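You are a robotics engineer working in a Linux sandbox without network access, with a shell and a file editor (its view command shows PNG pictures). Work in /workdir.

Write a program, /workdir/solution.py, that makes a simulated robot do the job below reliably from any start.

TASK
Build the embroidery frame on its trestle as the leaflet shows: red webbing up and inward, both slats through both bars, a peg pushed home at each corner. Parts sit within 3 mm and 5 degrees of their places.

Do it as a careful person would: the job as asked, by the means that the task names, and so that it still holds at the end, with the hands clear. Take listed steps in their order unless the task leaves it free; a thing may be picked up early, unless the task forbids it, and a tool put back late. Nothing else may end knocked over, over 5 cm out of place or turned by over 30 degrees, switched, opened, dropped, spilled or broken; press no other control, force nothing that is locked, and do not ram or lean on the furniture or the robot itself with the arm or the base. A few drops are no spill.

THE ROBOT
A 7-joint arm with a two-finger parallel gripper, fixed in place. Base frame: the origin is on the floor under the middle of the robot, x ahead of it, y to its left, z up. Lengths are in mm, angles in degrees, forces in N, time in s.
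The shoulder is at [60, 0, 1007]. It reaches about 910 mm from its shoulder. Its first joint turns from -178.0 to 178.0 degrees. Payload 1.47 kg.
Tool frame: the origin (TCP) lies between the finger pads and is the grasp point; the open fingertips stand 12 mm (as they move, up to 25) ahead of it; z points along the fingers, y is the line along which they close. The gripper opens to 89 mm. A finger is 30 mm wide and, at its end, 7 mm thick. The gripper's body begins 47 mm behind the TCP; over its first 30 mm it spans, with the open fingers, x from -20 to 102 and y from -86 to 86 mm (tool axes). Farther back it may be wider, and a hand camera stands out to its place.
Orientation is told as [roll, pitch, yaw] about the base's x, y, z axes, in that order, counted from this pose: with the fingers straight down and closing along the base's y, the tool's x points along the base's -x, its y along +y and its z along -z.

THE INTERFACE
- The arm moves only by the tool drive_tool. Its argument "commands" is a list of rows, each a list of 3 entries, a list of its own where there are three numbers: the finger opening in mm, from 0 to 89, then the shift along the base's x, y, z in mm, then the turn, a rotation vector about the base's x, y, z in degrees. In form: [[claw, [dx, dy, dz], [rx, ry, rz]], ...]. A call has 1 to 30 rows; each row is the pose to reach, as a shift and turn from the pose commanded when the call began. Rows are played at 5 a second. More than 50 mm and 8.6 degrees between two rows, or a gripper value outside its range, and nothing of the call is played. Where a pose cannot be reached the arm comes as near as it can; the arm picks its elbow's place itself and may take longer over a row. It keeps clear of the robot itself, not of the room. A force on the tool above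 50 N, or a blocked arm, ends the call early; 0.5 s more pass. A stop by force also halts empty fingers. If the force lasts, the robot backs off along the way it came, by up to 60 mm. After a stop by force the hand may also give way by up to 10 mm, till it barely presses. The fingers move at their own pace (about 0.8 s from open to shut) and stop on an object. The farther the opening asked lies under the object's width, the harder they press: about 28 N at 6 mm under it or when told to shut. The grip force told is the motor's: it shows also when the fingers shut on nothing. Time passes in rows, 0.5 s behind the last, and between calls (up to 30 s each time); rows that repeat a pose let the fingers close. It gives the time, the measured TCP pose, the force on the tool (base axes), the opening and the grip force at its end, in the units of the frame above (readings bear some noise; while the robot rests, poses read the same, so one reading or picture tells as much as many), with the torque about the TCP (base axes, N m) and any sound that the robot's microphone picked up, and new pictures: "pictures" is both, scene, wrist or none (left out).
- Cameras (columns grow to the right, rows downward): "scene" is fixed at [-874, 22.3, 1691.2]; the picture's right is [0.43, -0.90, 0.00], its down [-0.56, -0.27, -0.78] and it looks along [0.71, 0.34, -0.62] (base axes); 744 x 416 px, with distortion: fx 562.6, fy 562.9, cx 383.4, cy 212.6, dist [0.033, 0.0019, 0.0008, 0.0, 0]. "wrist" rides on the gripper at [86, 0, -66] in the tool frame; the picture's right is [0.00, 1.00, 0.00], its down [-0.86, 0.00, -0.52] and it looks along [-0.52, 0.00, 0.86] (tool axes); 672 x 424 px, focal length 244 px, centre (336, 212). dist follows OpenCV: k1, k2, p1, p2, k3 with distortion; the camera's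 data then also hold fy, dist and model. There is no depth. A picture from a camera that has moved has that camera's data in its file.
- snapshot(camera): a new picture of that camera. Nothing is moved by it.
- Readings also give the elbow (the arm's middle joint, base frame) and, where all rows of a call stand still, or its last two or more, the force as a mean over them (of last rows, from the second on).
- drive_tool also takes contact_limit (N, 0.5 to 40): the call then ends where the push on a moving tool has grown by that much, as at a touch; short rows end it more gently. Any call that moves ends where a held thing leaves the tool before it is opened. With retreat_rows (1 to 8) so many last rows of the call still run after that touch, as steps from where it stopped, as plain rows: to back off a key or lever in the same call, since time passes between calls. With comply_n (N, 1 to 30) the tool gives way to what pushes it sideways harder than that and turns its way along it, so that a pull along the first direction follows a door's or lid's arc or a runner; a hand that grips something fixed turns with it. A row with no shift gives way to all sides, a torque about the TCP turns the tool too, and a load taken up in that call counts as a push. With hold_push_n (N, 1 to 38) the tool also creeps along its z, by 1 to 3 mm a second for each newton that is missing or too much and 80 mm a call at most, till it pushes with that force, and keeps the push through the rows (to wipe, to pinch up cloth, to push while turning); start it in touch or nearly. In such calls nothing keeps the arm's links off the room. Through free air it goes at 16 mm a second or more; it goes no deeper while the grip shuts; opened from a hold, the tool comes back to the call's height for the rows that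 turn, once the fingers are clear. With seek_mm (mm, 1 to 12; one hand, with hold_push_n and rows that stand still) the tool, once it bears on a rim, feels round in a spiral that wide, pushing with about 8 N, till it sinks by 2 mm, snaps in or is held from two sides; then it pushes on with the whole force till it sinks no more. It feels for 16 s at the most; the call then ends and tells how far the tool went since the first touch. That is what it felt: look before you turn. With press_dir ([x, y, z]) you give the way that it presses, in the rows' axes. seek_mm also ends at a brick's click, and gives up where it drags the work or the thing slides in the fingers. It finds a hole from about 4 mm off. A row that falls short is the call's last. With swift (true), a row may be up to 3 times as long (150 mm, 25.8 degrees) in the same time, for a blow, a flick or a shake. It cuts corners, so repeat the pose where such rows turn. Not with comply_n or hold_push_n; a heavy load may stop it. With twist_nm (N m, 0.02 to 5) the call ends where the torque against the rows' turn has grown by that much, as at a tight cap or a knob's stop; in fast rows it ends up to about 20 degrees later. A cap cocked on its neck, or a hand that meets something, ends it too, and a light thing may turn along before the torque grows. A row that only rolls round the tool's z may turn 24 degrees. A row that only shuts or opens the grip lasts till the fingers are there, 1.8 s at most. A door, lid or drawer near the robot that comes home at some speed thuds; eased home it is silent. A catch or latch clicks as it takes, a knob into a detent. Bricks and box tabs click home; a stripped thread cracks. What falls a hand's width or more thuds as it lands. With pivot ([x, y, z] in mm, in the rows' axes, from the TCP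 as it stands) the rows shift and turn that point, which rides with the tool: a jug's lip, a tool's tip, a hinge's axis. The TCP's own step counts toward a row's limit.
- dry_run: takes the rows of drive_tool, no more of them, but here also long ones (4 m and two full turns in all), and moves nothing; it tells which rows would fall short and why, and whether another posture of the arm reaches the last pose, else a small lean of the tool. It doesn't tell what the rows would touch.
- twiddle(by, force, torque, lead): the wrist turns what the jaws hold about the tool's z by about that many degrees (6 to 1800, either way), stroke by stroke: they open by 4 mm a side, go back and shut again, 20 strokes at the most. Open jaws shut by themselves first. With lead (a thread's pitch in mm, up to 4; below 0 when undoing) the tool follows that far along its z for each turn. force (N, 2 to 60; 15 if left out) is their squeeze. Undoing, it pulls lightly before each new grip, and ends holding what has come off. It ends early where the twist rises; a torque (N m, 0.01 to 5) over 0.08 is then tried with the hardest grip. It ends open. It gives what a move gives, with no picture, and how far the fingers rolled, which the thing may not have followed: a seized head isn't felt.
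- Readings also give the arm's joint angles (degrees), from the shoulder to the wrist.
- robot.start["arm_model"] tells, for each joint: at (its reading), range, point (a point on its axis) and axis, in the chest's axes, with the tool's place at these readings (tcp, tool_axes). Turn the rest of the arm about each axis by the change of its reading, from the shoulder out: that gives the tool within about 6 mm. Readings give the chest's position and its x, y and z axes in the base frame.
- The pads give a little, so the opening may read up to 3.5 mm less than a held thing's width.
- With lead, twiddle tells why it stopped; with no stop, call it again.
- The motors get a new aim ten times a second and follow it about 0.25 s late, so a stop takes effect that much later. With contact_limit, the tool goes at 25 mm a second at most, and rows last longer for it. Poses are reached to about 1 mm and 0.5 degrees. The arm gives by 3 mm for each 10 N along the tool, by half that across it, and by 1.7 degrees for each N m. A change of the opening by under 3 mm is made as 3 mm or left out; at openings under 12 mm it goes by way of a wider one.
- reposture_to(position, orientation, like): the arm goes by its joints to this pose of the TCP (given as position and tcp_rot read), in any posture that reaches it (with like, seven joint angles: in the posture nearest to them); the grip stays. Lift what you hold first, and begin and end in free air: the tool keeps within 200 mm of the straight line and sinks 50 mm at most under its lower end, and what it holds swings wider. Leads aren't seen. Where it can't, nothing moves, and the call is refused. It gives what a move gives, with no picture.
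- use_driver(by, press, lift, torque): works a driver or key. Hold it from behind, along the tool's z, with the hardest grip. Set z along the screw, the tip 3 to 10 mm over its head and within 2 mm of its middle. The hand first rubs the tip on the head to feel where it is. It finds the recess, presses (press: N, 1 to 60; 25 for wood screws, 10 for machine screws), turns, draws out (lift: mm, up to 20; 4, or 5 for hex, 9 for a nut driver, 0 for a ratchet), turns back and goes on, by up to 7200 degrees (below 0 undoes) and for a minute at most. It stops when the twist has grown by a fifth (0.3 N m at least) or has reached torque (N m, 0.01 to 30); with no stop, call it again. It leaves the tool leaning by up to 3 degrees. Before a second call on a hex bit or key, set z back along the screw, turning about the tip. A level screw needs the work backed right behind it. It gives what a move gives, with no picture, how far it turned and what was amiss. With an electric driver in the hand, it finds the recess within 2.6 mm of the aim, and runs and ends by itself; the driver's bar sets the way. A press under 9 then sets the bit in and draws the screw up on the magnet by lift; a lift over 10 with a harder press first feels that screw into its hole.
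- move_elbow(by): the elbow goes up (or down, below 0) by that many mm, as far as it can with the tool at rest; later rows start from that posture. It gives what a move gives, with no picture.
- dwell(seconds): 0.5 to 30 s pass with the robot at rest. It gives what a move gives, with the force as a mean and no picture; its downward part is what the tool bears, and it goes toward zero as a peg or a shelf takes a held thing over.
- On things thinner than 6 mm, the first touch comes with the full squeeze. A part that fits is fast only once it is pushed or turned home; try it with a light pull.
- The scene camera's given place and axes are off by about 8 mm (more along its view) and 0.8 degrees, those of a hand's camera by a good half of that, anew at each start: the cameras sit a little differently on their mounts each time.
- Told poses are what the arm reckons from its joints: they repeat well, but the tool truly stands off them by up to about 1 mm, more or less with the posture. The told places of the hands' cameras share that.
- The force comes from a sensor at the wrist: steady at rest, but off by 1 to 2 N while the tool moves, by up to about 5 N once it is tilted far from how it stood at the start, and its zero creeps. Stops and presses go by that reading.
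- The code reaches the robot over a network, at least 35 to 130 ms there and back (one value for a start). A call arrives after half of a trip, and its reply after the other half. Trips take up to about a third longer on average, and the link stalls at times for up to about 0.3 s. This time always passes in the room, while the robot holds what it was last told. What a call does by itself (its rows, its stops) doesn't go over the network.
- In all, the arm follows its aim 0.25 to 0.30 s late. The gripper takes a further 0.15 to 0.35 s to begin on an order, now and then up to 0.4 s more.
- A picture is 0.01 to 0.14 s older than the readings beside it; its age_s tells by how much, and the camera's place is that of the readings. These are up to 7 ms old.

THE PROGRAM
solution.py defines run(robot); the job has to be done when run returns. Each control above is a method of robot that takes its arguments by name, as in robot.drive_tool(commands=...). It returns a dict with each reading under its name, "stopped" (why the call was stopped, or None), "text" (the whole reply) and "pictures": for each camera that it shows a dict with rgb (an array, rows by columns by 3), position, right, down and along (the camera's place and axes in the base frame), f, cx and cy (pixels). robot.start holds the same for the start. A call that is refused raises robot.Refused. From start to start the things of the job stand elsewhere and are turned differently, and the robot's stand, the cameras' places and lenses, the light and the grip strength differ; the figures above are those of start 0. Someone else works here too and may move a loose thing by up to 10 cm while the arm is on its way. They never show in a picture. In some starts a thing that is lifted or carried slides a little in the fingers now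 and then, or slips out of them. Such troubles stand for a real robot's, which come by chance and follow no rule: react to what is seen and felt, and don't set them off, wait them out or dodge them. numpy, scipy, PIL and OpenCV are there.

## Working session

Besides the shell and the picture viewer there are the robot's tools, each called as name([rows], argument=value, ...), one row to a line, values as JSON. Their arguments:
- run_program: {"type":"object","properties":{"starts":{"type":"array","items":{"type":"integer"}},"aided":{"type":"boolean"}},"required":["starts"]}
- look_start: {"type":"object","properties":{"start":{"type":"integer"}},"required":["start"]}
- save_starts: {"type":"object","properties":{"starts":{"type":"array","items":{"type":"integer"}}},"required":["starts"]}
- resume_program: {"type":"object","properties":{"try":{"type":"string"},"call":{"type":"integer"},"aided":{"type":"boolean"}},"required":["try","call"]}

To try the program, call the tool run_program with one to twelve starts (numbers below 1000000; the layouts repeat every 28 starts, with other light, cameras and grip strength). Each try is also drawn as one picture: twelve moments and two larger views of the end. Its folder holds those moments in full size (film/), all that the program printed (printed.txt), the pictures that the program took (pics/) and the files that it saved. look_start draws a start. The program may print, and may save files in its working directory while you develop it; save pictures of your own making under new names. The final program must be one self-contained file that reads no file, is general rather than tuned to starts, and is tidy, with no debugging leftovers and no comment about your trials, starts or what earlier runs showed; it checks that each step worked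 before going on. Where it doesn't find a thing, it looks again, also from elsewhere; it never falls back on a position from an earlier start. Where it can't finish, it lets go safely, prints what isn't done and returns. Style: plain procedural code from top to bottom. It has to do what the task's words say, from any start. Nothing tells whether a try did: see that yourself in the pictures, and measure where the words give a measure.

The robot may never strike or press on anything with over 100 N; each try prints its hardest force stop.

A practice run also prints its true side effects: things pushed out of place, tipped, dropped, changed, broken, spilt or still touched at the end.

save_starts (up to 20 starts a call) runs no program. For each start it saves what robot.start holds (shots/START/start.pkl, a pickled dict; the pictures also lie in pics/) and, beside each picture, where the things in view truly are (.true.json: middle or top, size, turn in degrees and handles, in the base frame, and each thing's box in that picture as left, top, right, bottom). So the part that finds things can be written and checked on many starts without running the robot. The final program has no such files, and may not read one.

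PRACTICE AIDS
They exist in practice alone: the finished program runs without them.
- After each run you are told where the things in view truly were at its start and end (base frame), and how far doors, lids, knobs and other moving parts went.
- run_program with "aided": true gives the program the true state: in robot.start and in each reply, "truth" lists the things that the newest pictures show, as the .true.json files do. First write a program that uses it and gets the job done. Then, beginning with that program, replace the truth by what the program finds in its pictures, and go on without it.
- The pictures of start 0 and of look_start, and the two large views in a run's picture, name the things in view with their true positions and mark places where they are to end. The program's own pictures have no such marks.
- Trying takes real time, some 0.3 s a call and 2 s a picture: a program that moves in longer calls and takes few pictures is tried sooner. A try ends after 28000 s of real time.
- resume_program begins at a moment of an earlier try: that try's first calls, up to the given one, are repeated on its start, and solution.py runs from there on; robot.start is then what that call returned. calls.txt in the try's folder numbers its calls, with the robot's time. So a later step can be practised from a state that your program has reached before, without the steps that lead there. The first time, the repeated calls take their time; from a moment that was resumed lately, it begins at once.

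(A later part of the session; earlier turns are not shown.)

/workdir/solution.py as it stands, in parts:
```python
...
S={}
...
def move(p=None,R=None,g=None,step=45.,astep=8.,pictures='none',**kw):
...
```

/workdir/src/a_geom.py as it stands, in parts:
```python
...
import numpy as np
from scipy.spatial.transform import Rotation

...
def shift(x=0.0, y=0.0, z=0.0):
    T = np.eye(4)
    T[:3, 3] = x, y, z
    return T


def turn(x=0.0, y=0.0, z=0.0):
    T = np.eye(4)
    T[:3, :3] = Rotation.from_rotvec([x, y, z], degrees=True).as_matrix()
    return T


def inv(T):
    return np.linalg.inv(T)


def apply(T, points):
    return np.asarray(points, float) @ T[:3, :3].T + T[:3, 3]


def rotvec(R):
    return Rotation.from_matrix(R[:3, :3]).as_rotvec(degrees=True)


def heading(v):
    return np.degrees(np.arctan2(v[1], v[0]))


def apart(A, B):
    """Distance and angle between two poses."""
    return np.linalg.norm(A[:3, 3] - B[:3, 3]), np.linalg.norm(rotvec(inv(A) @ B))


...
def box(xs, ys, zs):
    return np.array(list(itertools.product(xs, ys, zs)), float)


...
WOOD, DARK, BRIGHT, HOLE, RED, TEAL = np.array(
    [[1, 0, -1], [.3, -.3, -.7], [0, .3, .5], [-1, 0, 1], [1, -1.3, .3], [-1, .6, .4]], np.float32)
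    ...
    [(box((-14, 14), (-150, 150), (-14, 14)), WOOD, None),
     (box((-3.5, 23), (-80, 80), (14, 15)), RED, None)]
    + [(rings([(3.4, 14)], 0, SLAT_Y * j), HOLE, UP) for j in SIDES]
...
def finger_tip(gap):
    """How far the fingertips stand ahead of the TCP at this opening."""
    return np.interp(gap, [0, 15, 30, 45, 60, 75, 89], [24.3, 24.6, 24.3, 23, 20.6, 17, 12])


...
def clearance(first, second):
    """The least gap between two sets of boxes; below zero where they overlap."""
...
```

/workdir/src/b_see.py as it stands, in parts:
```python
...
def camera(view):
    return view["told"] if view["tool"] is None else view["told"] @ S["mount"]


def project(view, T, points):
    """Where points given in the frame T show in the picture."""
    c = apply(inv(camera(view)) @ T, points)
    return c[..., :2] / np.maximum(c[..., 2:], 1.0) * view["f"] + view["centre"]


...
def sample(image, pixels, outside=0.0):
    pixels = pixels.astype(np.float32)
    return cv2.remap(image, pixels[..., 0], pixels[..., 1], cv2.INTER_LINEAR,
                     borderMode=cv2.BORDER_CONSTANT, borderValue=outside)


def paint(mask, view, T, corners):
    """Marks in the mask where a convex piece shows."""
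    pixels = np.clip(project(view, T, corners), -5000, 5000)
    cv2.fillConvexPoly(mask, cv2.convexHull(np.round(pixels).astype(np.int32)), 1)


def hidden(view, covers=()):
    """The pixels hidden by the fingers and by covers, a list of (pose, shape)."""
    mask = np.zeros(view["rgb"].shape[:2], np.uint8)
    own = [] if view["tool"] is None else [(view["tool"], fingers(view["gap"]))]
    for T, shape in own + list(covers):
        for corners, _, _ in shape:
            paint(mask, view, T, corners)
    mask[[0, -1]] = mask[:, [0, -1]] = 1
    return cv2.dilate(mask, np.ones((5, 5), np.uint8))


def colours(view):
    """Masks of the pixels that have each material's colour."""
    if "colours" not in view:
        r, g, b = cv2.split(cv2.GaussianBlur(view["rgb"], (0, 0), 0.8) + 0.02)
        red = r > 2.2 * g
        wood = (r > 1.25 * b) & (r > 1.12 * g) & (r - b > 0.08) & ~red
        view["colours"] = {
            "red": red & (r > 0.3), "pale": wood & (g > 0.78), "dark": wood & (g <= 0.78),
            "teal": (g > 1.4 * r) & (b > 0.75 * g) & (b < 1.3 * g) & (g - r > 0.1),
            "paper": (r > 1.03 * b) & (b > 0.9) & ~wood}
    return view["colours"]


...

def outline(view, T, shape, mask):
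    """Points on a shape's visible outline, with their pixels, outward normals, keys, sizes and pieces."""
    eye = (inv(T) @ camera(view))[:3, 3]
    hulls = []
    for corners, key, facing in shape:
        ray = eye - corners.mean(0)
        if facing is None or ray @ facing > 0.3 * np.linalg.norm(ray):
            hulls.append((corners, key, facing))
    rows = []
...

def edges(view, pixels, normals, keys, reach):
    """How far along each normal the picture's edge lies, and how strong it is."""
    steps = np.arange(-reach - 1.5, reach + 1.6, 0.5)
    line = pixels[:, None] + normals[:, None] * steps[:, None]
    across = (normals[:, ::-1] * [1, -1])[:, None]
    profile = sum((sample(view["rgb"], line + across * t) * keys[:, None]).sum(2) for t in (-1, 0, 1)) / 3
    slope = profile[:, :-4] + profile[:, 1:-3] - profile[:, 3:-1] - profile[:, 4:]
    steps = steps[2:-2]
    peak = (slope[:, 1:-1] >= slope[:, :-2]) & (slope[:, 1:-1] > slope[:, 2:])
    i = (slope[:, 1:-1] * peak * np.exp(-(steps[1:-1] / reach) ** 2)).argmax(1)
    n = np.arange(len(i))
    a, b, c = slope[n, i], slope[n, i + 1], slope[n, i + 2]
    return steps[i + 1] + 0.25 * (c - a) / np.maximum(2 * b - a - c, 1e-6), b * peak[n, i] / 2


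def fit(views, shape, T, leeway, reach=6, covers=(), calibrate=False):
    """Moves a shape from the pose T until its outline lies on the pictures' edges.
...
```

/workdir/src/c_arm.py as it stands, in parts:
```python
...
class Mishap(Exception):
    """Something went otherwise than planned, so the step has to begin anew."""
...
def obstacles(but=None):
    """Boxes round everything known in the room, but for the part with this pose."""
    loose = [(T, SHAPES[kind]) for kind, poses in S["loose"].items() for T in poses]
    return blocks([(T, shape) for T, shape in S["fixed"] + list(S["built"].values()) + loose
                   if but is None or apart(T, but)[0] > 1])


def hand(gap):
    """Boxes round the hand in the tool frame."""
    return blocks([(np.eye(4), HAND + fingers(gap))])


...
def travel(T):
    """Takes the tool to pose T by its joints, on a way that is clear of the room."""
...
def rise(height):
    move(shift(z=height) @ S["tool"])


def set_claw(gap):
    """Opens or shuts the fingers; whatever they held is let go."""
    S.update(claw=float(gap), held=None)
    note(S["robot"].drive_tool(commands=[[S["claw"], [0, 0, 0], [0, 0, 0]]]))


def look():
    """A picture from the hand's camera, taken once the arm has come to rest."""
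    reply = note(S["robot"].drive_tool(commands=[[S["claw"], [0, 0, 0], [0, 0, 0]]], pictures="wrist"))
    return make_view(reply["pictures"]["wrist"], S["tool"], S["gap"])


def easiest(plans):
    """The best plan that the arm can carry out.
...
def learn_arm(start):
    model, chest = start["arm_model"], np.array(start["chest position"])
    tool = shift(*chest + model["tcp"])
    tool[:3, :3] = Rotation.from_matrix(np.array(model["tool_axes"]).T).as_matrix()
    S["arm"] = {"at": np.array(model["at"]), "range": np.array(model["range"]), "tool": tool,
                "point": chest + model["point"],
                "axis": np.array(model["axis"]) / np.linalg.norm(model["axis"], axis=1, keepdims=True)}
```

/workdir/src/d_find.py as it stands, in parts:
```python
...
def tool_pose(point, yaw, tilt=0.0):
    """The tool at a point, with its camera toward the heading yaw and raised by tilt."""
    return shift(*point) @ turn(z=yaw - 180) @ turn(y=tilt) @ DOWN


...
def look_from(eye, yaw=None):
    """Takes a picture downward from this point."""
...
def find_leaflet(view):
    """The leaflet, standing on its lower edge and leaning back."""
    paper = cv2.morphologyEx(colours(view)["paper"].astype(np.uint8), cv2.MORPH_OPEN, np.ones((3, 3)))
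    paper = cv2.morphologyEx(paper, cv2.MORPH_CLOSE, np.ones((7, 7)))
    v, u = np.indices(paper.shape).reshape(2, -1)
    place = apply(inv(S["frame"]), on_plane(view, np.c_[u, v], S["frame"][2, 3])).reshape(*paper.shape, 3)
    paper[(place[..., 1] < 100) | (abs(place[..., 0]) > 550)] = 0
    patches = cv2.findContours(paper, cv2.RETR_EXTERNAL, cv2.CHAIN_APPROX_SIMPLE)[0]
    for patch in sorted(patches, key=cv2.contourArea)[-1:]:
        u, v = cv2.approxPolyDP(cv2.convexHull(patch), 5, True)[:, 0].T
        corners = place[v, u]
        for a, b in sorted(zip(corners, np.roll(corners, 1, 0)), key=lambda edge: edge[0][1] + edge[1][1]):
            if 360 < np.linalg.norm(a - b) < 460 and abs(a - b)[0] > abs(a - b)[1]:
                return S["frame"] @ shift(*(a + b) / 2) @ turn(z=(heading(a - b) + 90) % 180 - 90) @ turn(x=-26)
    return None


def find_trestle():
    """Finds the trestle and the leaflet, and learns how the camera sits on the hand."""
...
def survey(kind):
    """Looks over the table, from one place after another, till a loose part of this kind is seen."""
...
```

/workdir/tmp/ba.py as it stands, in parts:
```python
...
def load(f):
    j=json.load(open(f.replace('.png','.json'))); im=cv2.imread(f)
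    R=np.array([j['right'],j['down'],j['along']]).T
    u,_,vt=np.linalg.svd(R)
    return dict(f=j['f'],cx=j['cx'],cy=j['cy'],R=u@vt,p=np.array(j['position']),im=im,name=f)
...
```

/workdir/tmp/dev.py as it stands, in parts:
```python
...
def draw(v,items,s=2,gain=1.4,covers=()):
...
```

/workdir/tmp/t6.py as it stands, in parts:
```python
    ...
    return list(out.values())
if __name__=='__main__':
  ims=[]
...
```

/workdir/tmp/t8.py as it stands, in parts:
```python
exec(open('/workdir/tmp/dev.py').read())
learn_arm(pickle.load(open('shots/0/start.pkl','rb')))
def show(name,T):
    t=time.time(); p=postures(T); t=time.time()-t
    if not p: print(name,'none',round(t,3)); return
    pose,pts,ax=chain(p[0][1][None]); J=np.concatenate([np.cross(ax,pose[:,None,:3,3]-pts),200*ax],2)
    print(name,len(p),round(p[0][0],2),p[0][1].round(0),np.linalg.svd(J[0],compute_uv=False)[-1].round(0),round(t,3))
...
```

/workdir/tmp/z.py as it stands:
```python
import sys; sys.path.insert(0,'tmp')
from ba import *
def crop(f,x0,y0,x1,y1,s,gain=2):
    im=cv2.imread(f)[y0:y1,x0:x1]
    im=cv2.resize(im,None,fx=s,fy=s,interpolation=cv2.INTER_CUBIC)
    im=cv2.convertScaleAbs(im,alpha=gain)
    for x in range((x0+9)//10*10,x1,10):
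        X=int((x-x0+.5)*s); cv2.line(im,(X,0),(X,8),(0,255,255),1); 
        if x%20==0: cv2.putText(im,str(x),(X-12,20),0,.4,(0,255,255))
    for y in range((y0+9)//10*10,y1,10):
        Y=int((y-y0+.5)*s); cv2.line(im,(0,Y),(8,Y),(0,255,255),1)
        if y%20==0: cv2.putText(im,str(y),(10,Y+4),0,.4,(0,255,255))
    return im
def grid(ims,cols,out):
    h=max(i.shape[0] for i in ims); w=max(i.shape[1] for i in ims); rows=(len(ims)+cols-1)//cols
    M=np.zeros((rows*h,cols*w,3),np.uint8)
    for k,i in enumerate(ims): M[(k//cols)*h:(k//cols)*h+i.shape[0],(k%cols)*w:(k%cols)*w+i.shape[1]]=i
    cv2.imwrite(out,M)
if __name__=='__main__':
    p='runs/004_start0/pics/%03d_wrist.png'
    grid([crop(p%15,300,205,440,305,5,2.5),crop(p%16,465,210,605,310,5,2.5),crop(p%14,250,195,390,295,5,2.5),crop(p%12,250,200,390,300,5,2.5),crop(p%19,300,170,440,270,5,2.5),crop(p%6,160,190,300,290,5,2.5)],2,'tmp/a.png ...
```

View /workdir/tmp/a.png

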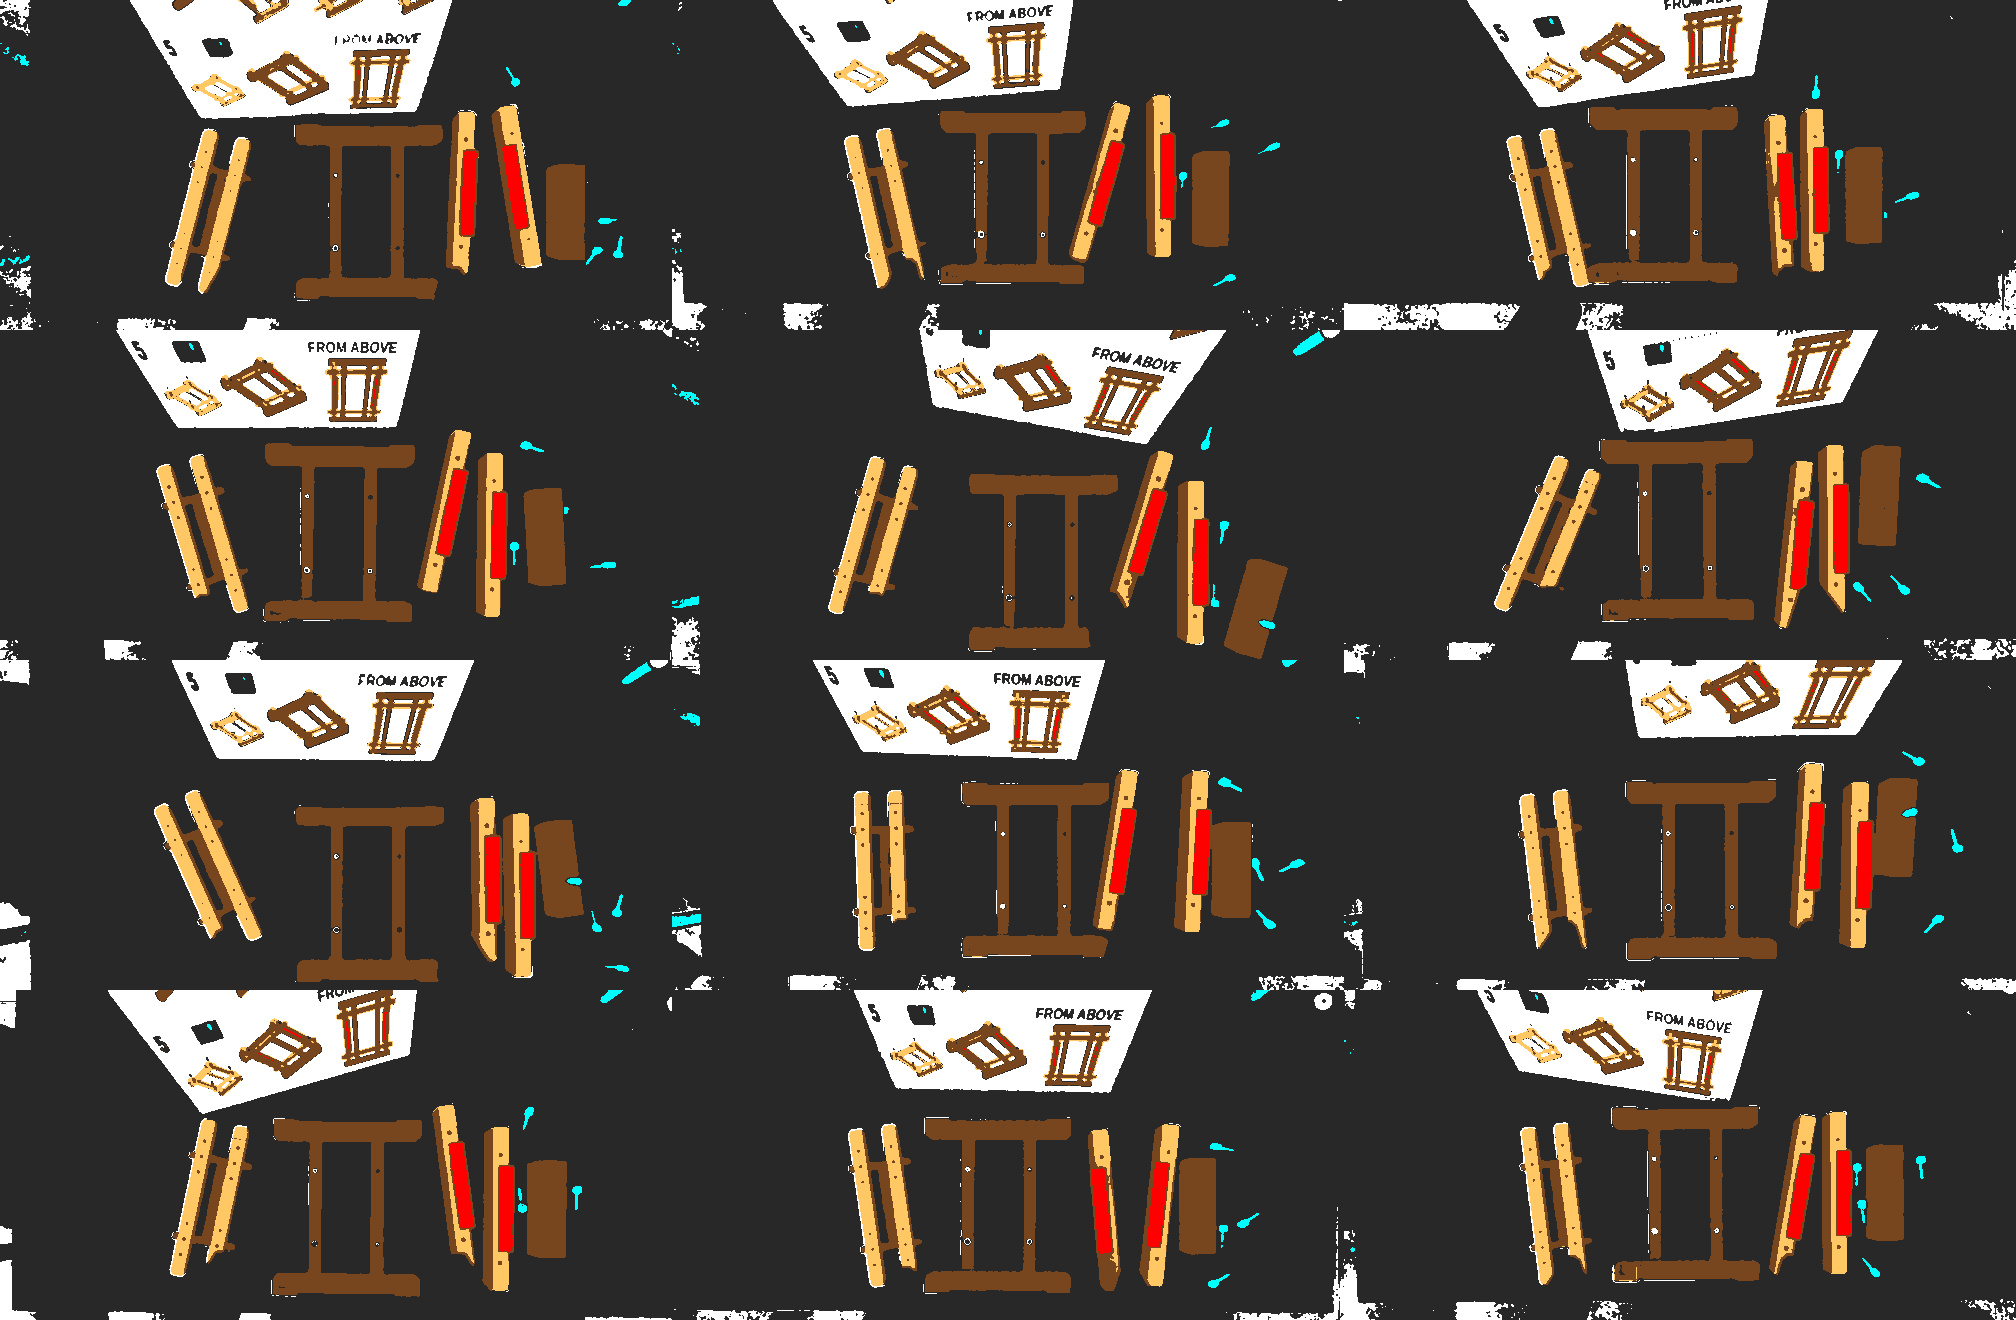

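```bash
cd /workdir; python3 - <<'E'
s=open('src/b_see.py').read()
a=s.index('        wood = (r > 1.25'); b=s.index('    return view["colours"]')
s=s[:a]+'''        wood = (r > 1.22 * b) & (r > 1.04 * g) & (r - b > 0.07) & ~red
        view["colours"] = {
            "red": red & (r > 0.3), "pale": wood & (g > 0.65), "dark": wood & (g < 0.75),
            "teal": (g > 1.3 * r) & (b > 1.2 * r) & (b > 0.8 * g) & (b < 1.35 * g) & (g - r > 0.05),
            "paper": (r > 1.03 * b) & (b > 0.85) & ~wood}
'''+s[b:]
open('src/b_see.py','w').write(s)
s=open('src/d_find.py').read()
s=s.replace("cv2.convexHull(patch), 5, True)","cv2.convexHull(patch), 8, True)")
open('src/d_find.py','w').write(s)
E
python3 tmp/t9.py
cat > src/e_hold.py <<'E'


# ---------------------------------------------------------------- holding things

def crowding(T, gap, room, wanted):
    """A fault for the hand at pose T, which grows as it has less room than wanted."""
    free = clearance(T @ hand(gap), room)
    return 8 * max(0.0, 1 - free / wanted) ** 2 + (20 if free < 0 else 0)


def tried_before(T):
    """A fault for a grasp that has failed already."""
    return 3.0 * sum(distance < 10 and angle < 8 for distance, angle in (apart(T, old) for old in S["failed"]))


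def pick(kind, P, grasp, gap, width, leeway, covers=()):
    """Takes the part at pose P, with the tool at the pose grasp in the part's frame."""
    shape = SHAPES[kind]
    set_claw(gap)
    S["failed"].append(P @ grasp)
    travel(shift(z=85) @ P @ grasp)
    expected = P
    for height in (33, None):
        P, share = fit([look()], shape, P, leeway, reach=10 if height else 6, covers=covers)
        if share < 0.6:
            S["failed"].pop()
            raise Mishap("the %s is no longer where it was" % kind)
        move(shift(z=height or 0) @ P @ grasp, limit=None if height else 4, step=30 if height else 3)
    if apart(S["tool"], P @ grasp)[0] > 3.5:
        raise Mishap("the fingers met something above the %s" % kind)
    set_claw(0)
    if abs(S["gap"] - width + 1.5) > 3:
        raise Mishap("the %s isn't between the fingers" % kind)
    S["failed"].pop()
    pose = inv(S["tool"]) @ P
    pose[1, 3] = inv(grasp)[1, 3]
    S["held"] = {"kind": kind, "shape": shape, "pose": pose, "width": S["gap"] + 1.5}
    if kind in S["loose"]:
        S["loose"][kind] = [T for T in S["loose"][kind] if apart(T, expected)[0] > 1]


def measure_held(view, leeway, covers=()):
    """Sees how the held part sits in the fingers now."""
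    held = S["held"]
    T, share = fit([view], held["shape"], view["tool"] @ held["pose"], leeway, reach=10, covers=covers)
    if share < 0.5:
        raise Mishap("the %s has shifted in the fingers" % held["kind"])
    held["pose"] = inv(view["tool"]) @ T
    return T


def carrying(T):
    """The tool's pose when the held part has pose T."""
    return T @ inv(S["held"]["pose"])


def bring(T, point=(0, 0, 0)):
    """Brings the held part to pose T, with this point of it placed most exactly."""
    move(carrying(T))
    miss = apply(T, point) - apply(S["tool"] @ S["held"]["pose"], point)
    if np.linalg.norm(miss) > 0.6:
        move(shift(*miss) @ S["tool"])


def frame_seen(view, covers=()):
    """The trestle's pose as this picture shows it."""
    T, share = fit([view], TRESTLE, S["frame"], [0.7, 0.7, 0.3, 0.02, 0.02, 0.15], reach=4,
                   covers=list(S["built"].values()) + list(covers))
    return T if share > 0.5 else S["frame"]
E
cat > src/f_bars.py <<'E'


# ---------------------------------------------------------------- the bars

BAR_NAMES = {-1: "left bar", 1: "right bar"}


def bar_place(side):
    """A bar's pose in its pockets, in the trestle's frame; its webbing points inward."""
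    return shift(BAR_X * side, 0, LEVEL) @ turn(z=90 + 90 * side)


def plan_bar(bars):
    """Which bar goes to which side, and how it is gripped: beside its webbing, from above."""
    plans = []
    free = [side for side in SIDES if BAR_NAMES[side] not in S["built"]]
    for P in bars:
        room = obstacles(but=P)
        for end, yaw, depth, gap in itertools.product(SIDES, (90, -90), (20, 12), (46, 37)):
            grasp = tool_pose((0, 99 * end, BAR_HALF - depth + finger_tip(28)), yaw)
            fault = crowding(P @ grasp, gap, room, 4) + tried_before(P @ grasp) + (20 - depth) / 4 + (46 - gap) / 9
            for side in free:
                goal = S["frame"] @ bar_place(side)
                turning = apart(P, goal)[1] / 180
                plans.append((fault + turning + crowding(goal @ grasp, 46, room, 4), [P @ grasp, goal @ grasp],
                              (P, grasp, gap, side)))
    plan = easiest(plans)[1]
    if plan is None:
        raise Mishap("no bar is within reach")
    return plan


def seat_bar(side):
    """Lowers the held bar into its two pockets."""
    travel(carrying(shift(z=75) @ S["frame"] @ bar_place(side)))
    bring(shift(z=22) @ S["frame"] @ bar_place(side))
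    for x, y in ((0, 0), (0, 0), (1.2, 0), (-1.2, 0), (0, 1.2), (0, -1.2)):
        view = look()
        T = measure_held(view, [0.5, 3, 2, 2, 0.3, 0.3])
        goal = frame_seen(view, [(T, BAR)]) @ bar_place(side)
        bring(goal @ shift(x, y, 14))
        move(shift(z=-16) @ S["tool"], limit=7, step=2)
        if apply(inv(goal) @ S["tool"], S["held"]["pose"][:3, 3])[2] < 3.5:
            return
        rise(12)
    raise Mishap("the bar doesn't sink into its pockets")


def check_bar(view, side):
    """Notes the bar as built if the picture shows it seated."""
    goal = frame_seen(view, [(S["frame"] @ bar_place(side), BAR)]) @ bar_place(side)
    T, share = fit([view], BAR, goal, [1.5, 1.5, 1.5, 0.7, 0.3, 0.3], reach=4)
    if share < 0.6 or abs(apply(inv(goal) @ T, box([0], (-150, 150), [0])) - box([0], (-150, 150), [0])).max() > 2.5:
        raise Mishap("the %s doesn't sit in its pockets" % BAR_NAMES[side])
    S["built"][BAR_NAMES[side]] = (S["frame"] @ bar_place(side), BAR)


def lay_bar():
    P, grasp, gap, side = plan_bar(survey("bar"))
    pick("bar", P, grasp, gap, 28, [5, 5, 1, 0.3, 0.3, 2])
    rise(100)
    seat_bar(side)
    set_claw(46)
    rise(100)
    check_bar(look_from(apply(S["frame"], [40 * side, -20, 260]), heading(S["frame"][:3, 1])), side)
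E
cat > src/y_run.py <<'E'


# ---------------------------------------------------------------- the job

def run(robot):
    S.clear()
    S.update(robot=robot, held=None, claw=89.0, mount=np.eye(4), built={}, failed=[],
             loose={"bar": [], "slat": [], "peg": [], "block": []})
    learn_arm(robot.start)
    note(robot.start)
    S["lens"] = apply(inv(S["tool"]), robot.start["pictures"]["wrist"]["position"])
    find_trestle()
    lay_bar()
    lay_bar()
E
cat > src/z_debug.py <<'E'


# ================================================================ DEBUG (not in the final program)
import time as _time, traceback as _tb, pickle as _pk
np.set_printoptions(precision=2, suppress=True, linewidth=200)
_log = []
_n = [0]
def _six(T): return np.r_[T[:3, 3], rotvec(T)]
def _loc(T): return _six(inv(S["frame"]) @ T) if "frame" in S else _six(T)
def L(*a):
    with open("log.txt", "a") as f: print("%5.0f" % S.get("clock", 0), *a, file=f)
def _wrap(name, after):
    f = globals()[name]
    def g(*a, **k):
        r = f(*a, **k); after(r, *a, **k); return r
    globals()[name] = g
def _name(shape): return next((k for k, v in list(SHAPES.items()) + [("trestle", TRESTLE)] if v is shape), "other")
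_note = note
def note(reply):
    S["clock"] = reply["clock"]; S["calls"] = S.get("calls", 0) + 1
    if reply.get("stopped") or "out of reach" in reply.get("text", "") or "sound" in reply.get("text", ""):
        L("  REPLY", reply.get("stopped"), "|", reply["text"][:260].replace("\n", " "))
    return _note(reply)
def _on_look(v):
    _n[0] += 1; v["id"] = _n[0]
    _pk.dump({k: (x if k != "rgb" else x.astype(np.float16)) for k, x in v.items()} | {"S": {k: x for k, x in S.items() if k != "robot"}}, open("v%03d.pkl" % _n[0], "wb"))
    L("look", _n[0], "tool", _loc(v["tool"] @ inv(DOWN)), "gap", S["gap"])
_wrap("look", _on_look)
_depth = [0]
def _on_fit(r, views, shape, T, leeway, **k):
    if not _depth[0]:
        L("  fit", _name(shape), [v.get("id") for v in views], "share %.2f" % r[1], _loc(r[0]), "moved", _six(inv(T) @ r[0]), *(["mount", _six(S["mount"])] if k.get("calibrate") else []))
        with open("fits.pkl", "ab") as f: _pk.dump(([v.get("id") for v in views], _name(shape), T, r[0], leeway, k, S["mount"]), f)
_wrap("fit", _on_fit)
def _quiet(name):
    f = globals()[name]
    def g(*a, **k):
        _depth[0] += 1
        try: r = f(*a, **k)
        finally: _depth[0] -= 1
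        L(" ", name, a[1:], [_loc(T).round(0).astype(int).tolist() for T in r]); return r
    globals()[name] = g
_quiet("find_parts"); _quiet("find_pegs")
_wrap("find_leaflet", lambda r, v: L("  leaflet", None if r is None else _loc(r)))
_wrap("move", lambda r, T, limit=None, step=0: L("  move", r, "limit", limit, _loc(S["tool"])[:3], "miss", _six(inv(S["frame"]) @ S["tool"] @ inv(T) @ S["frame"])[3:], _loc(S["tool"])[:3] - _loc(T)[:3], "F", S["force"], S["joints"].round(0).astype(int)))
_wrap("reposture", lambda r, T, like: L("  reposture", _loc(S["tool"])[:3], S["joints"].round(0).astype(int), "like off", abs(S["joints"] - like).max().round(0)))
_wrap("set_claw", lambda r, g: L("  claw", g, S["gap"], "F", S["force"]))
_wrap("easiest", lambda r, plans: L("  easiest %.2f of %d" % (r[0], len(plans))))
_Minit = Mishap.__init__
def _minit(self, *a):
    _Minit(self, *a); L("MISHAP", *a); S.setdefault("mishaps", []).append("%.0f %s" % (S.get("clock", 0), a[0][:50]))
Mishap.__init__ = _minit
_run = run
def run(robot):
    t = _time.process_time()
    try: _run(robot)
    except Exception:
        L(_tb.format_exc()); print(_tb.format_exc()[-300:])
    print("calls", S.get("calls"), "looks", _n[0], "cpu %.0f" % (_time.process_time() - t), S.get("mishaps"))
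E
cat > mk.sh <<'E'
#!/bin/bash
# mk.sh [final]: builds solution.py
cd /workdir
if [ "$1" = final ]; then cat src/[a-y]_*.py > solution.py; else cat src/[a-z]_*.py > solution.py; fi
python3 -m py_compile solution.py && wc -l solution.py
E
chmod +x mk.sh; ./mk.sh
```

```text
1 0.95 [-118.  194.    0.]  bl3 ba3 ba3 sl1 sl1 pe5 pe5 pe5 pe2 0.8
2 0.95 [-112.  204.    5.]  bl2 ba2 ba2 sl3 sl2 pe2 pe2 pe2 pe5 0.8
3 0.96 [-47. 210.   8.]  bl2 ba2 ba2 sl2 sl15 pe3 pe1 pe4 0.7
4 0.98 [-113.  210.    0.]  bl? ba3 ba2 sl2 sl3 pe5 pe6 pe7 0.9
5 0.97 [ -7. 269.  -9.]  bl2 ba1 ba1 sl3 sl3 pe3 pe3 pe2 pe5 0.9
6 0.99 None  bl? ba2 ba2 sl1 sl1 pe2 pe2 pe2 0.8
7 0.94 [-80. 259.  -0.]  bl? ba1 ba1 sl1 sl16 pe2 pe3 pe2 pe6 0.8
8 0.98 [-125.  231.   -2.]  bl? ba2 ba2 sl3 sl3 pe2 pe4 pe3 pe3 0.8
9 0.97 [ 98. 259.   1.]  bl? ba3 ba2 sl1 sl1 pe3 pe2 pe1 pe2 0.8
10 1.0 [-80. 240.  16.]  bl2 ba2 ba1 sl3 pe2 pe5 pe4 0.8
11 0.99 [ 13. 222.  -1.]  bl? ba1 ba2 sl1 sl1 pe3 pe3 pe4 pe1 0.9
12 0.98 [-118.  214.   -8.]  bl? ba1 ba1 sl1 sl1 pe1 pe3 pe2 pe4 0.8
912 solution.py
```

run_program(starts=[0], aided=true)

```text
start 0: the program ran to its end; ended at 52 s after 31 calls; force stops 0; side effects: hw bar1 is still touched; picture: runs/007_start0/film.png
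truly, at the start (base frame, mm): frame bar middle [187.0, 530.0, 755.0], turned 4.0 degrees; frame slat middle [-263.0, 532.0, 755.0], turned 67.0 degrees; frame bar middle [290.0, 628.0, 755.0], turned -1.0 degrees; frame slat middle [-204.0, 506.0, 755.0], turned 67.0 degrees; corner peg middle [430.0, 416.0, 747.0], turned -147.0 degrees; corner peg middle [347.0, 453.0, 747.0], turned 6.0 degrees; corner peg middle [392.0, 664.0, 747.0], turned -79.0 degrees; corner peg middle [334.0, 502.0, 747.0], turned 138.0 degrees; corner peg block middle [380.0, 536.0, 755.0], turned 0.0 degrees
truly, at the end (base frame, mm): frame bar middle [187.0, 530.0, 755.0], turned 4.0 degrees; frame slat middle [-263.0, 532.0, 755.0], turned 67.0 degrees; frame bar middle [-105.0, 536.0, 810.0], turned 0.0 degrees; frame slat middle [-204.0, 506.0, 755.0], turned 67.0 degrees; corner peg middle [430.0, 416.0, 747.0], turned -147.0 degrees; corner peg middle [347.0, 453.0, 747.0], turned 6.0 degrees; slat rest middle [-233.0, 519.0, 746.0], turned -23.0 degrees; leaflet middle [5.0, 856.0, 873.0], turned 7.0 degrees
at_bar(side)
    ~~~~~~~~^^^^^^
  File "solution.py", line 813, in seat_bar
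    T = measure_held(view, [0.5, 3, 2, 2, 0.3, 0.3])
  File "solution.py", line 752, in measure_held
    raise Mishap("the %s has shifted in the fingers" % held["kind"])
<run_path>.Mishap: the bar has shifted in the fingers

calls 32 looks 10 cpu 4 ['52 the bar has shifted in the fingers']
```

```bash
cd /workdir; cat runs/007_start0/log.txt | cut -c1-210 | grep -v '^ *File\|^    [a-z~_]' | head -70
cat > tmp/show.py <<'E'
# show.py RUN scale ids... : overlays the logged fits on the logged views
exec(open('/workdir/tmp/dev.py').read())
def lp(run,i):
    v=pickle.load(open(f'runs/{run}/v{i:03d}.pkl','rb')); v['rgb']=v['rgb'].astype(np.float32)
    v['raw']=np.clip(v['rgb'][...,::-1]*125,0,255).astype(np.uint8); S.update(v['S']); return v
def fits(run):
    out=[]
    try:
        f=open(f'runs/{run}/fits.pkl','rb')
        while True: out.append(pickle.load(f))
    except (EOFError,FileNotFoundError): return out
ALL=dict(SHAPES,trestle=TRESTLE)
if __name__=='__main__':
    run=sys.argv[1]; sc=float(sys.argv[2]); ims=[]; F=fits(run); crop=None
    for a in sys.argv[3:]:
        if ',' in a: crop=list(map(int,a.split(','))); continue
        i=abs(int(a)); v=lp(run,i); items=[]
        for ids,name,T0,T,lee,k,m in F:
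            if ids[-1]==i and name in ALL and a[0]!='-': S['mount']=m; items.append((T,ALL[name],k.get('covers',())))
        im=cv2.resize(cv2.convertScaleAbs(v['raw'],alpha=1.3),None,fx=sc,fy=sc,interpolation=cv2.INTER_CUBIC); base=im.copy()
        for T,sh,cov in items:
            d=draw(v,[(T,sh)],s=sc,gain=1.3,covers=cov); m=(d!=base).any(2); im[m]=d[m]
        if crop: im=im[int(crop[1]*sc):int(crop[3]*sc),int(crop[0]*sc):int(crop[2]*sc)].copy()
        cv2.putText(im,str(i),(3,14),0,.5,(0,255,255)); ims.append(im)
    grid(ims,max(1,min(len(ims),int(2050/ims[0].shape[1]))),'tmp/a.png')
E
python3 tmp/show.py 007_start0 1 2 3 6 8 9 10
```

```text
    0   easiest 0.77 of 13
    3   reposture [ -64.   397.  1118.3] [ 88 -31   8 130  29  61 -55] like off 2.0
    4 look 1 tool [ -63.5   397.   1118.     10.86   29.7   -38.84] gap 88.8
    4   fit trestle [1] share 0.96 [  0.27 527.75 748.29  -0.04  -0.02  -0.13] moved [-1.17  1.04  8.39 -0.04 -0.02  0.87]
    4   easiest 0.00 of 15
    6   reposture [  29.37 -129.15  377.61] [ 81 -39  11 136   8  52  -2] like off 2.0
    6 look 2 tool [  29.27 -129.15  377.81   24.2    24.13  -87.53] gap 88.8
    6   leaflet [ 13.57 229.66   0.15 -25.97  -1.6    6.95]
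    8   claw 0 0.0 F [0.3 0.4 0.1]
   11   reposture [ -9.79  -9.49 170.01] [ 96  13   2 109  -1  58 -82] like off 3.0
   12 look 3 tool [-10.08 -10.29 169.81   0.04   0.02  -0.17] gap 0.0
   12   fit trestle [1, 2, 3] share 0.97 [-0.57  9.11 -7.9   0.   -0.    0.09] moved [-0.57  9.11 -7.9   0.   -0.    0.09] mount [ 5.42 -2.67  8.5   0.37  0.15 -0.19]
   16   reposture [ 10.54  -9.85 150.21] [ 96  16  -1 110   0  54  95] like off 1.0
   17 look 4 tool [  10.44   -9.95  150.31   -0.35    0.05 -179.86] gap 0.0
   17   fit trestle [1, 2, 3, 4] share 0.97 [ 0.01  0.02  0.72  0.01  0.01 -0.02] moved [ 0.01  0.02  0.72  0.01  0.01 -0.02] mount [ 5.23 -2.02  8.13  0.45  0.18 -0.16]
   20   reposture [ -0.01   0.08 110.4 ] [ 93  21   4 109  -2  50   8] like off 4.0
   21 look 5 tool [  0.09   0.08 110.3   -0.23  -0.21 -90.24] gap 0.0
   21   fit trestle [1, 2, 3, 4, 5] share 0.97 [-0.05 -0.04  0.2   0.01  0.01  0.01] moved [-0.05 -0.04  0.2   0.01  0.01  0.01] mount [ 5.41 -1.88  7.95  0.46  0.16 -0.17]
   23   move True limit None [ 0.32  0.55 36.4 ] miss [-0.09  0.    0.25] [0.32 0.55 0.1 ] F [ 0.5 -0.2  0.1] [ 94  29   2 112  -2  40   7]
   24 look 6 tool [  0.22   0.05  36.3   -0.07  -0.07 -89.75] gap 0.0
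   26   REPLY stopped in row 11: the force on the tool changed by as much as was asked; the commanded pose now lies on the row's line, as far along as the tool got | clock: 26.4 position: [-0.2, 537.0, 764.3] t
   26   move False limit 3 [ 0.12  0.15 23.  ] miss [ 0. -0.  0.] [-0.1  0.1 16.7] F [ 0.3 -0.5  0.9] [ 94  30   2 112  -2  38   7]
   28   move True limit None [  0.22   0.53 133.6 ] miss [ 0.3  0.  -0. ] [0.1 0.4 0.6] F [0.4 0.  0.2] [ 93  19   4 108  -2  52   7]
   28   fit trestle [1, 2, 3, 4, 5, 6] share 0.95 [-0.    0.04 -1.29  0.    0.01 -0.02] moved [-0.    0.04  0.    0.    0.01 -0.02] mount [ 5.47 -2.96  9.02  0.36  0.15 -0.15]
   30   claw 89 88.8 F [ 0.   0.1 -0.2]
   30   easiest 0.00 of 15
   32   reposture [  29.44 -130.4   378.48] [ 92 -37   2 137  -1  49   5] like off 3.0
   33 look 7 tool [  29.44 -130.    378.38   24.21   24.38  -87.5 ] gap 88.8
   33   find_parts ('block',) [[379, 0, 15, 0, 0, 0]]
   33   find_pegs () [[376, 125, 8, 74, -61, -61], [349, -98, 8, 90, 6, 6], [420, -107, 8, 32, -109, -108], [323, -45, 8, 86, -33, -33]]
   33   find_parts ('bar',) [[285, 92, 14, 0, 0, -1], [182, -6, 14, 0, 0, 4]]
   33   easiest 0.18 of 64
   35   claw 46 45.6 F [ 0.5 -0.1  0. ]
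   37   reposture [283.41  -6.63 117.23] [ 67  26   0 100   0  54 -21] like off 0.0
   38 look 8 tool [282.81  -6.53 116.73   0.09  -0.08 -91.22] gap 45.6
   38   fit bar [8] share 1.00 [285.52  92.29  13.64   0.04  -0.06  -1.38] moved [ 0.1  -0.08  0.04  0.12 -0.03  0.05]
   39   move True limit None [282.92  -6.62  65.93] miss [-0.13  0.06 -0.34] [-0.19  0.09  1.02] F [0.5 0.3 0.2] [ 67  31   1 102   0  47 -21]
   40 look 9 tool [282.72  -7.12  65.53  -0.15  -0.15 -91.72] gap 45.6
   40   fit bar [9] share 0.69 [285.57  92.94  14.53   0.07  -0.1   -1.43] moved [ 0.04  0.66  0.89  0.03 -0.03 -0.04]
   43   move True limit 4 [283.52  -5.71  32.33] miss [-0.16  0.09  0.2 ] [ 0.45  0.34 -0.41] F [0.4 0.2 0.2] [ 66  35   1 102  -1  43 -21]
   45   claw 0 28.1 F [ 0.3  0.  -0.1]
   46   move True limit None [283.51  -5.23 133.03] miss [-0.1 -0.1 -0. ] [0.2 0.4 0.7] F [ 0.7  0.5 -1.4] [ 65  26   2  99  -1  56 -21]
   48   reposture [ 71.74 -39.52 214.4 ] [ 71   6  19 112  -3  62   2] like off 1.0
   49   reposture [-109.47  -99.15  140.57] [ 82   7  30 125  -4  49  24] like off 3.0
   50   move True limit None [-109.96  -97.94   88.67] miss [ 0.17  0.1  -0.13] [-0.37  0.61  0.74] F [ 0.   0.6 -1.3] [ 79  14  33 127 -11  41  29]
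   51   move True limit None [-109.76  -98.74   87.27] miss [-0.1 -0.  -0. ] [ 0.02 -0.13 -0.37] F [ 0.1  0.4 -1.7] [ 79  14  33 127 -11  41  29]
   52 look 10 tool [-109.76  -98.84   87.17   -0.07    0.39  -89.92] gap 28.1
   52   fit bar [10] share 0.33 [-109.91   -1.82   69.54    0.92    0.11   -0.08] moved [ 0.08 -1.55  0.18  0.85  0.    0.05]
   52 MISHAP the bar has shifted in the fingers
   52 Traceback (most recent call last):
         ~~~~^^^^^^^
    T = measure_held(view, [0.5, 3, 2, 2, 0.3, 0.3])
<run_path>.Mishap: the bar has shifted in the fingers
```

View /workdir/tmp/a.png

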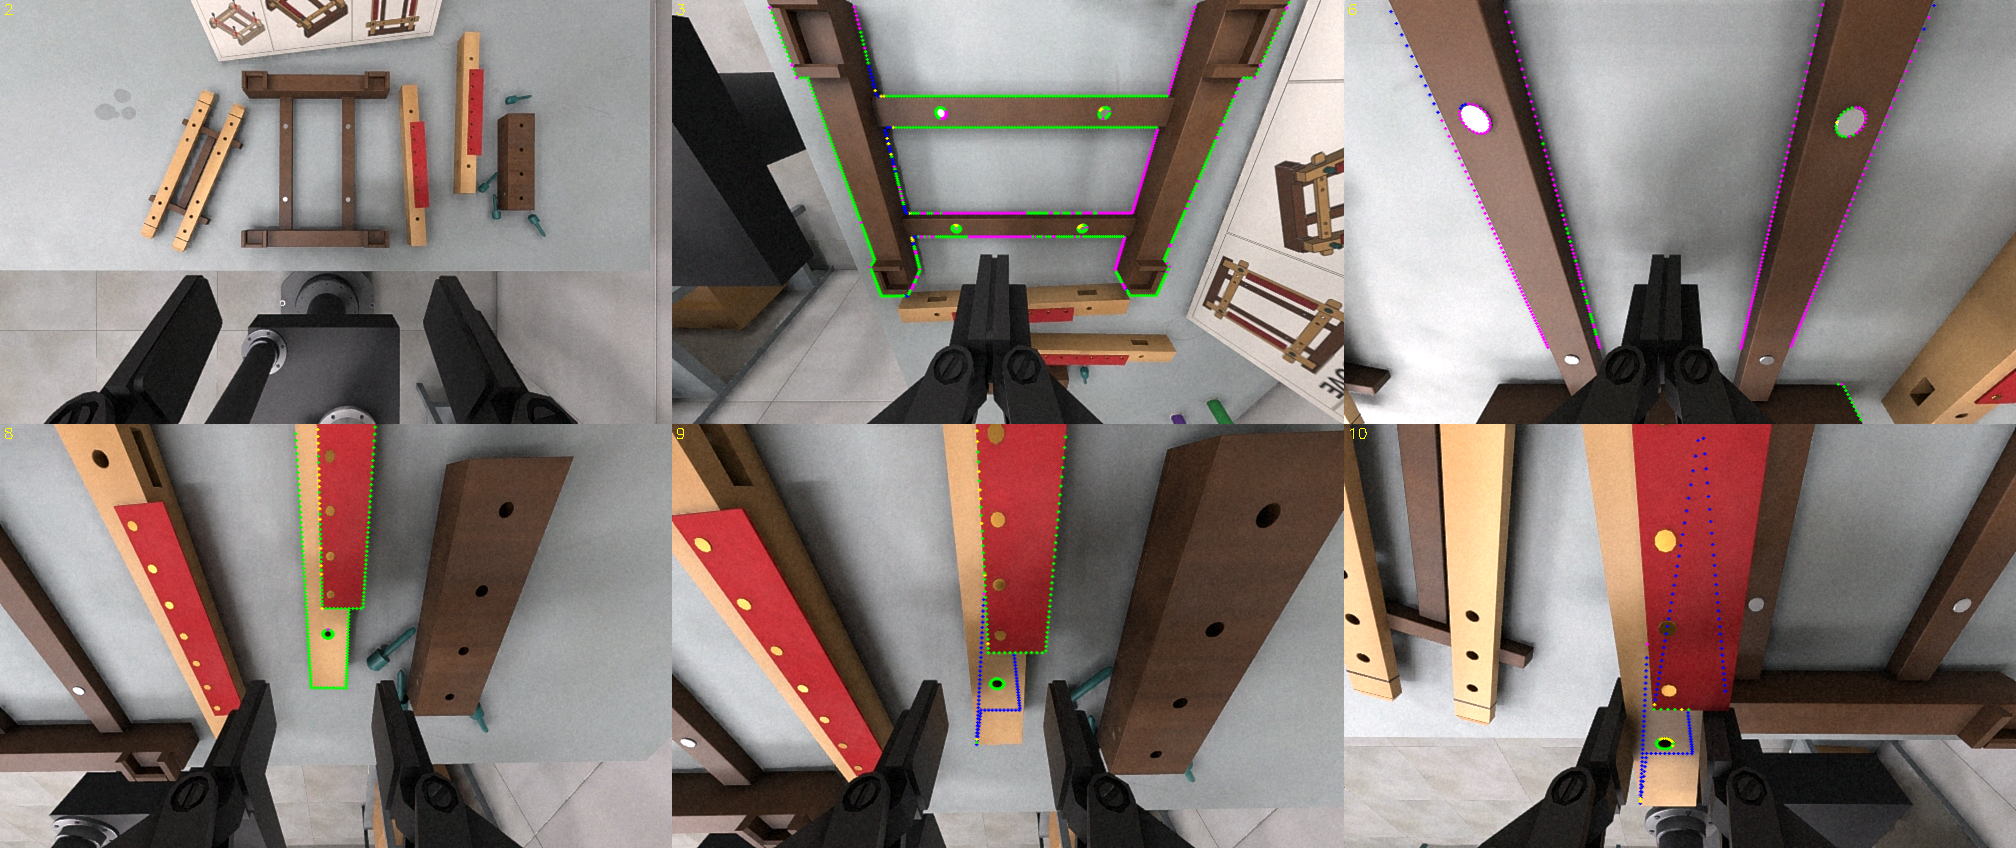

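```bash
cd /workdir; python3 - <<'E'
s=open('src/b_see.py').read()
a=s.index('def paint('); b=s.index('def hidden(')
s=s[:a]+'''def paint(mask, view, T, corners):
    """Marks in the mask where a convex piece shows."""
    c = apply(inv(camera(view)) @ T, corners)
    front, back = c[c[:, 2] > 10][:, None], c[c[:, 2] <= 10]
    cuts = back + (front - back) * (10 - back[:, 2:]) / (front - back)[..., 2:]
    c = np.vstack([front[:, 0], cuts.reshape(-1, 3)])
    if len(c):
        pixels = np.round(c[:, :2] / c[:, 2:] * view["f"] + view["centre"])
        cv2.fillConvexPoly(mask, cv2.convexHull(pixels.astype(np.int32)), 1)


'''+s[b:]
a=s.index('def outline('); b=s.index('def edges(')
s=s[:a]+'''def rim(corners, eye):
    """Evenly spread points on a convex piece's outline as seen from eye, and its direction at each."""
    hull = ConvexHull(corners)
    lit = hull.equations @ [*eye, 1] > 0
    face, k = np.nonzero(lit[:, None] & ~lit[hull.neighbors])
    if not len(face):
        return np.zeros((2, 0, 3))
    starts = corners[hull.simplices[face, (k + 1) % 3]]
    sides = corners[hull.simplices[face, (k + 2) % 3]] - starts
    lengths = np.linalg.norm(sides, axis=1)
    ends = np.cumsum(lengths)
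    count = int(np.clip(ends[-1] / 2.5, 24, 260))
    at = (np.arange(count) + 0.5) * ends[-1] / count
    i = np.searchsorted(ends, at)
    directions = sides[i] / lengths[i, None]
    return starts[i] + directions * (lengths[i] - ends[i] + at)[:, None], directions


def outline(view, T, shape, mask):
    """Points on a shape's visible outline, with their pixels, outward normals, keys, sizes and pieces."""
    to_camera = inv(camera(view)) @ T
    eye = inv(to_camera)[:3, 3]
    rows = [np.zeros((0, 12))]
    for piece, (corners, key, facing) in enumerate(shape):
        ray = eye - corners.mean(0)
        if facing is not None and ray @ facing < 0.3 * np.linalg.norm(ray):
            continue
        points, directions = rim(corners if facing is None else np.vstack([corners, corners - 0.01 * facing]), eye)
        ahead = apply(to_camera, points)[:, 2] > 30
        if not ahead.any():
            continue
        points, directions = points[ahead], directions[ahead]
        pixels = project(view, T, points)
        along = project(view, T, points + 0.1 * directions) - pixels
        normals = along[:, ::-1] * [1, -1] / (np.linalg.norm(along, axis=1, keepdims=True) + 1e-9)
        inward = project(view, T, points + 0.01 * (corners.mean(0) - points)) - pixels
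        normals *= -np.sign((normals * inward).sum(1))[:, None]
        blocked = mask.copy()
        for other, other_key, other_facing in shape if facing is None else []:
            if other is not corners and other_facing is None and (other_key is key or other_key is RED):
                paint(blocked, view, T, other)
        keep = sample(blocked, (pixels + normals)[None], 1)[0] == 0
        size = 99 if facing is None else np.ptp(pixels, axis=0).min() / 2
        rows.append(np.c_[points, pixels, normals, np.tile([*key, size, piece], (len(points), 1))][keep])
    rows = np.vstack(rows)
    return rows[:, :3], rows[:, 3:5], rows[:, 5:7], rows[:, 7:10], rows[:, 10], rows[:, 11]


'''+s[b:]
open('src/b_see.py','w').write(s)
s=open('src/a_geom.py').read()
s=s.replace("from scipy.spatial.transform","from scipy.spatial import ConvexHull\nfrom scipy.spatial.transform")
s=s.replace("box((-3.5, 23), (-80, 80), (14, 15))","box((-4, 23), (-80, 80), (14, 15))")
open('src/a_geom.py','w').write(s)
s=open('src/z_debug.py').read()
s=s.replace('''    _pk.dump({k: (x if k != "rgb" else x.astype(np.float16)) for k, x in v.items()} | {"S": {k: x for k, x in S.items() if k != "robot"}}, open("v%03d.pkl" % _n[0], "wb"))''',
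'''    _pk.dump({k: (x if k != "rgb" else np.clip(x * 125 + .5, 0, 255).astype(np.uint8)) for k, x in v.items()} | {"S": {k: x for k, x in S.items() if k != "robot"}}, open("v%03d.pkl" % _n[0], "wb"))''')
open('src/z_debug.py','w').write(s)
s=open('tmp/show.py').read()
s=s.replace("v['rgb']=v['rgb'].astype(np.float32)","v['rgb']=v['rgb'].astype(np.float32)/(125 if v['rgb'].dtype==np.uint8 else 1)")
open('tmp/show.py','w').write(s)
E
df -h . | tail -1; ./mk.sh
```

```text
/dev/vda        252G  1.6G   80G   2% /
920 solution.py
```

run_program(starts=[0], aided=true)

```text
start 0: the program ran to its end; ended at 78 s after 46 calls; force stops 0; side effects: none; picture: runs/008_start0/film.png
truly, at the start (base frame, mm): frame bar middle [187.0, 530.0, 755.0], turned 4.0 degrees; frame slat middle [-263.0, 532.0, 755.0], turned 67.0 degrees; frame bar middle [290.0, 628.0, 755.0], turned -1.0 degrees; frame slat middle [-204.0, 506.0, 755.0], turned 67.0 degrees; corner peg middle [430.0, 416.0, 747.0], turned -147.0 degrees; corner peg middle [347.0, 453.0, 747.0], turned 6.0 degrees; corner peg middle [392.0, 664.0, 747.0], turned -79.0 degrees; corner peg middle [334.0, 502.0, 747.0], turned 138.0 degrees; corner peg block middle [380.0, 536.0, 755.0], turned 0.0 degrees
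truly, at the end (base frame, mm): frame bar middle [280.0, 510.0, 755.0], turned 3.0 degrees; frame slat middle [-263.0, 532.0, 755.0], turned 67.0 degrees; frame bar middle [-105.0, 536.0, 789.0], turned 0.0 degrees; frame slat middle [-204.0, 506.0, 755.0], turned 67.0 degrees; corner peg middle [430.0, 416.0, 747.0], turned -147.0 degrees; corner peg middle [347.0, 453.0, 747.0], turned 6.0 degrees; corner peg middle [392.0, 664.0, 747.0], turned -79.0 degrees; corner peg middle [334.0, 502.0, 747.0], turned 138.0 degrees; corner peg block middle [380.0, 536.0, 755.0], turned 0.0 degrees; slat rest middle [-233.0, 519.0, 746.0], turned -23.0 degrees
on.py", line 842, in lay_bar
    pick("bar", P, grasp, gap, 28, [5, 5, 1, 0.3, 0.3, 2])
    ~~~~^^^^^^^^^^^^^^^^^^^^^^^^^^^^^^^^^^^^^^^^^^^^^^^^^^
  File "solution.py", line 740, in pick
    raise Mishap("the %s is no longer where it was" % kind)
<run_path>.Mishap: the bar is no longer where it was

calls 47 looks 14 cpu 6 ['78 the bar is no longer where it was']
```

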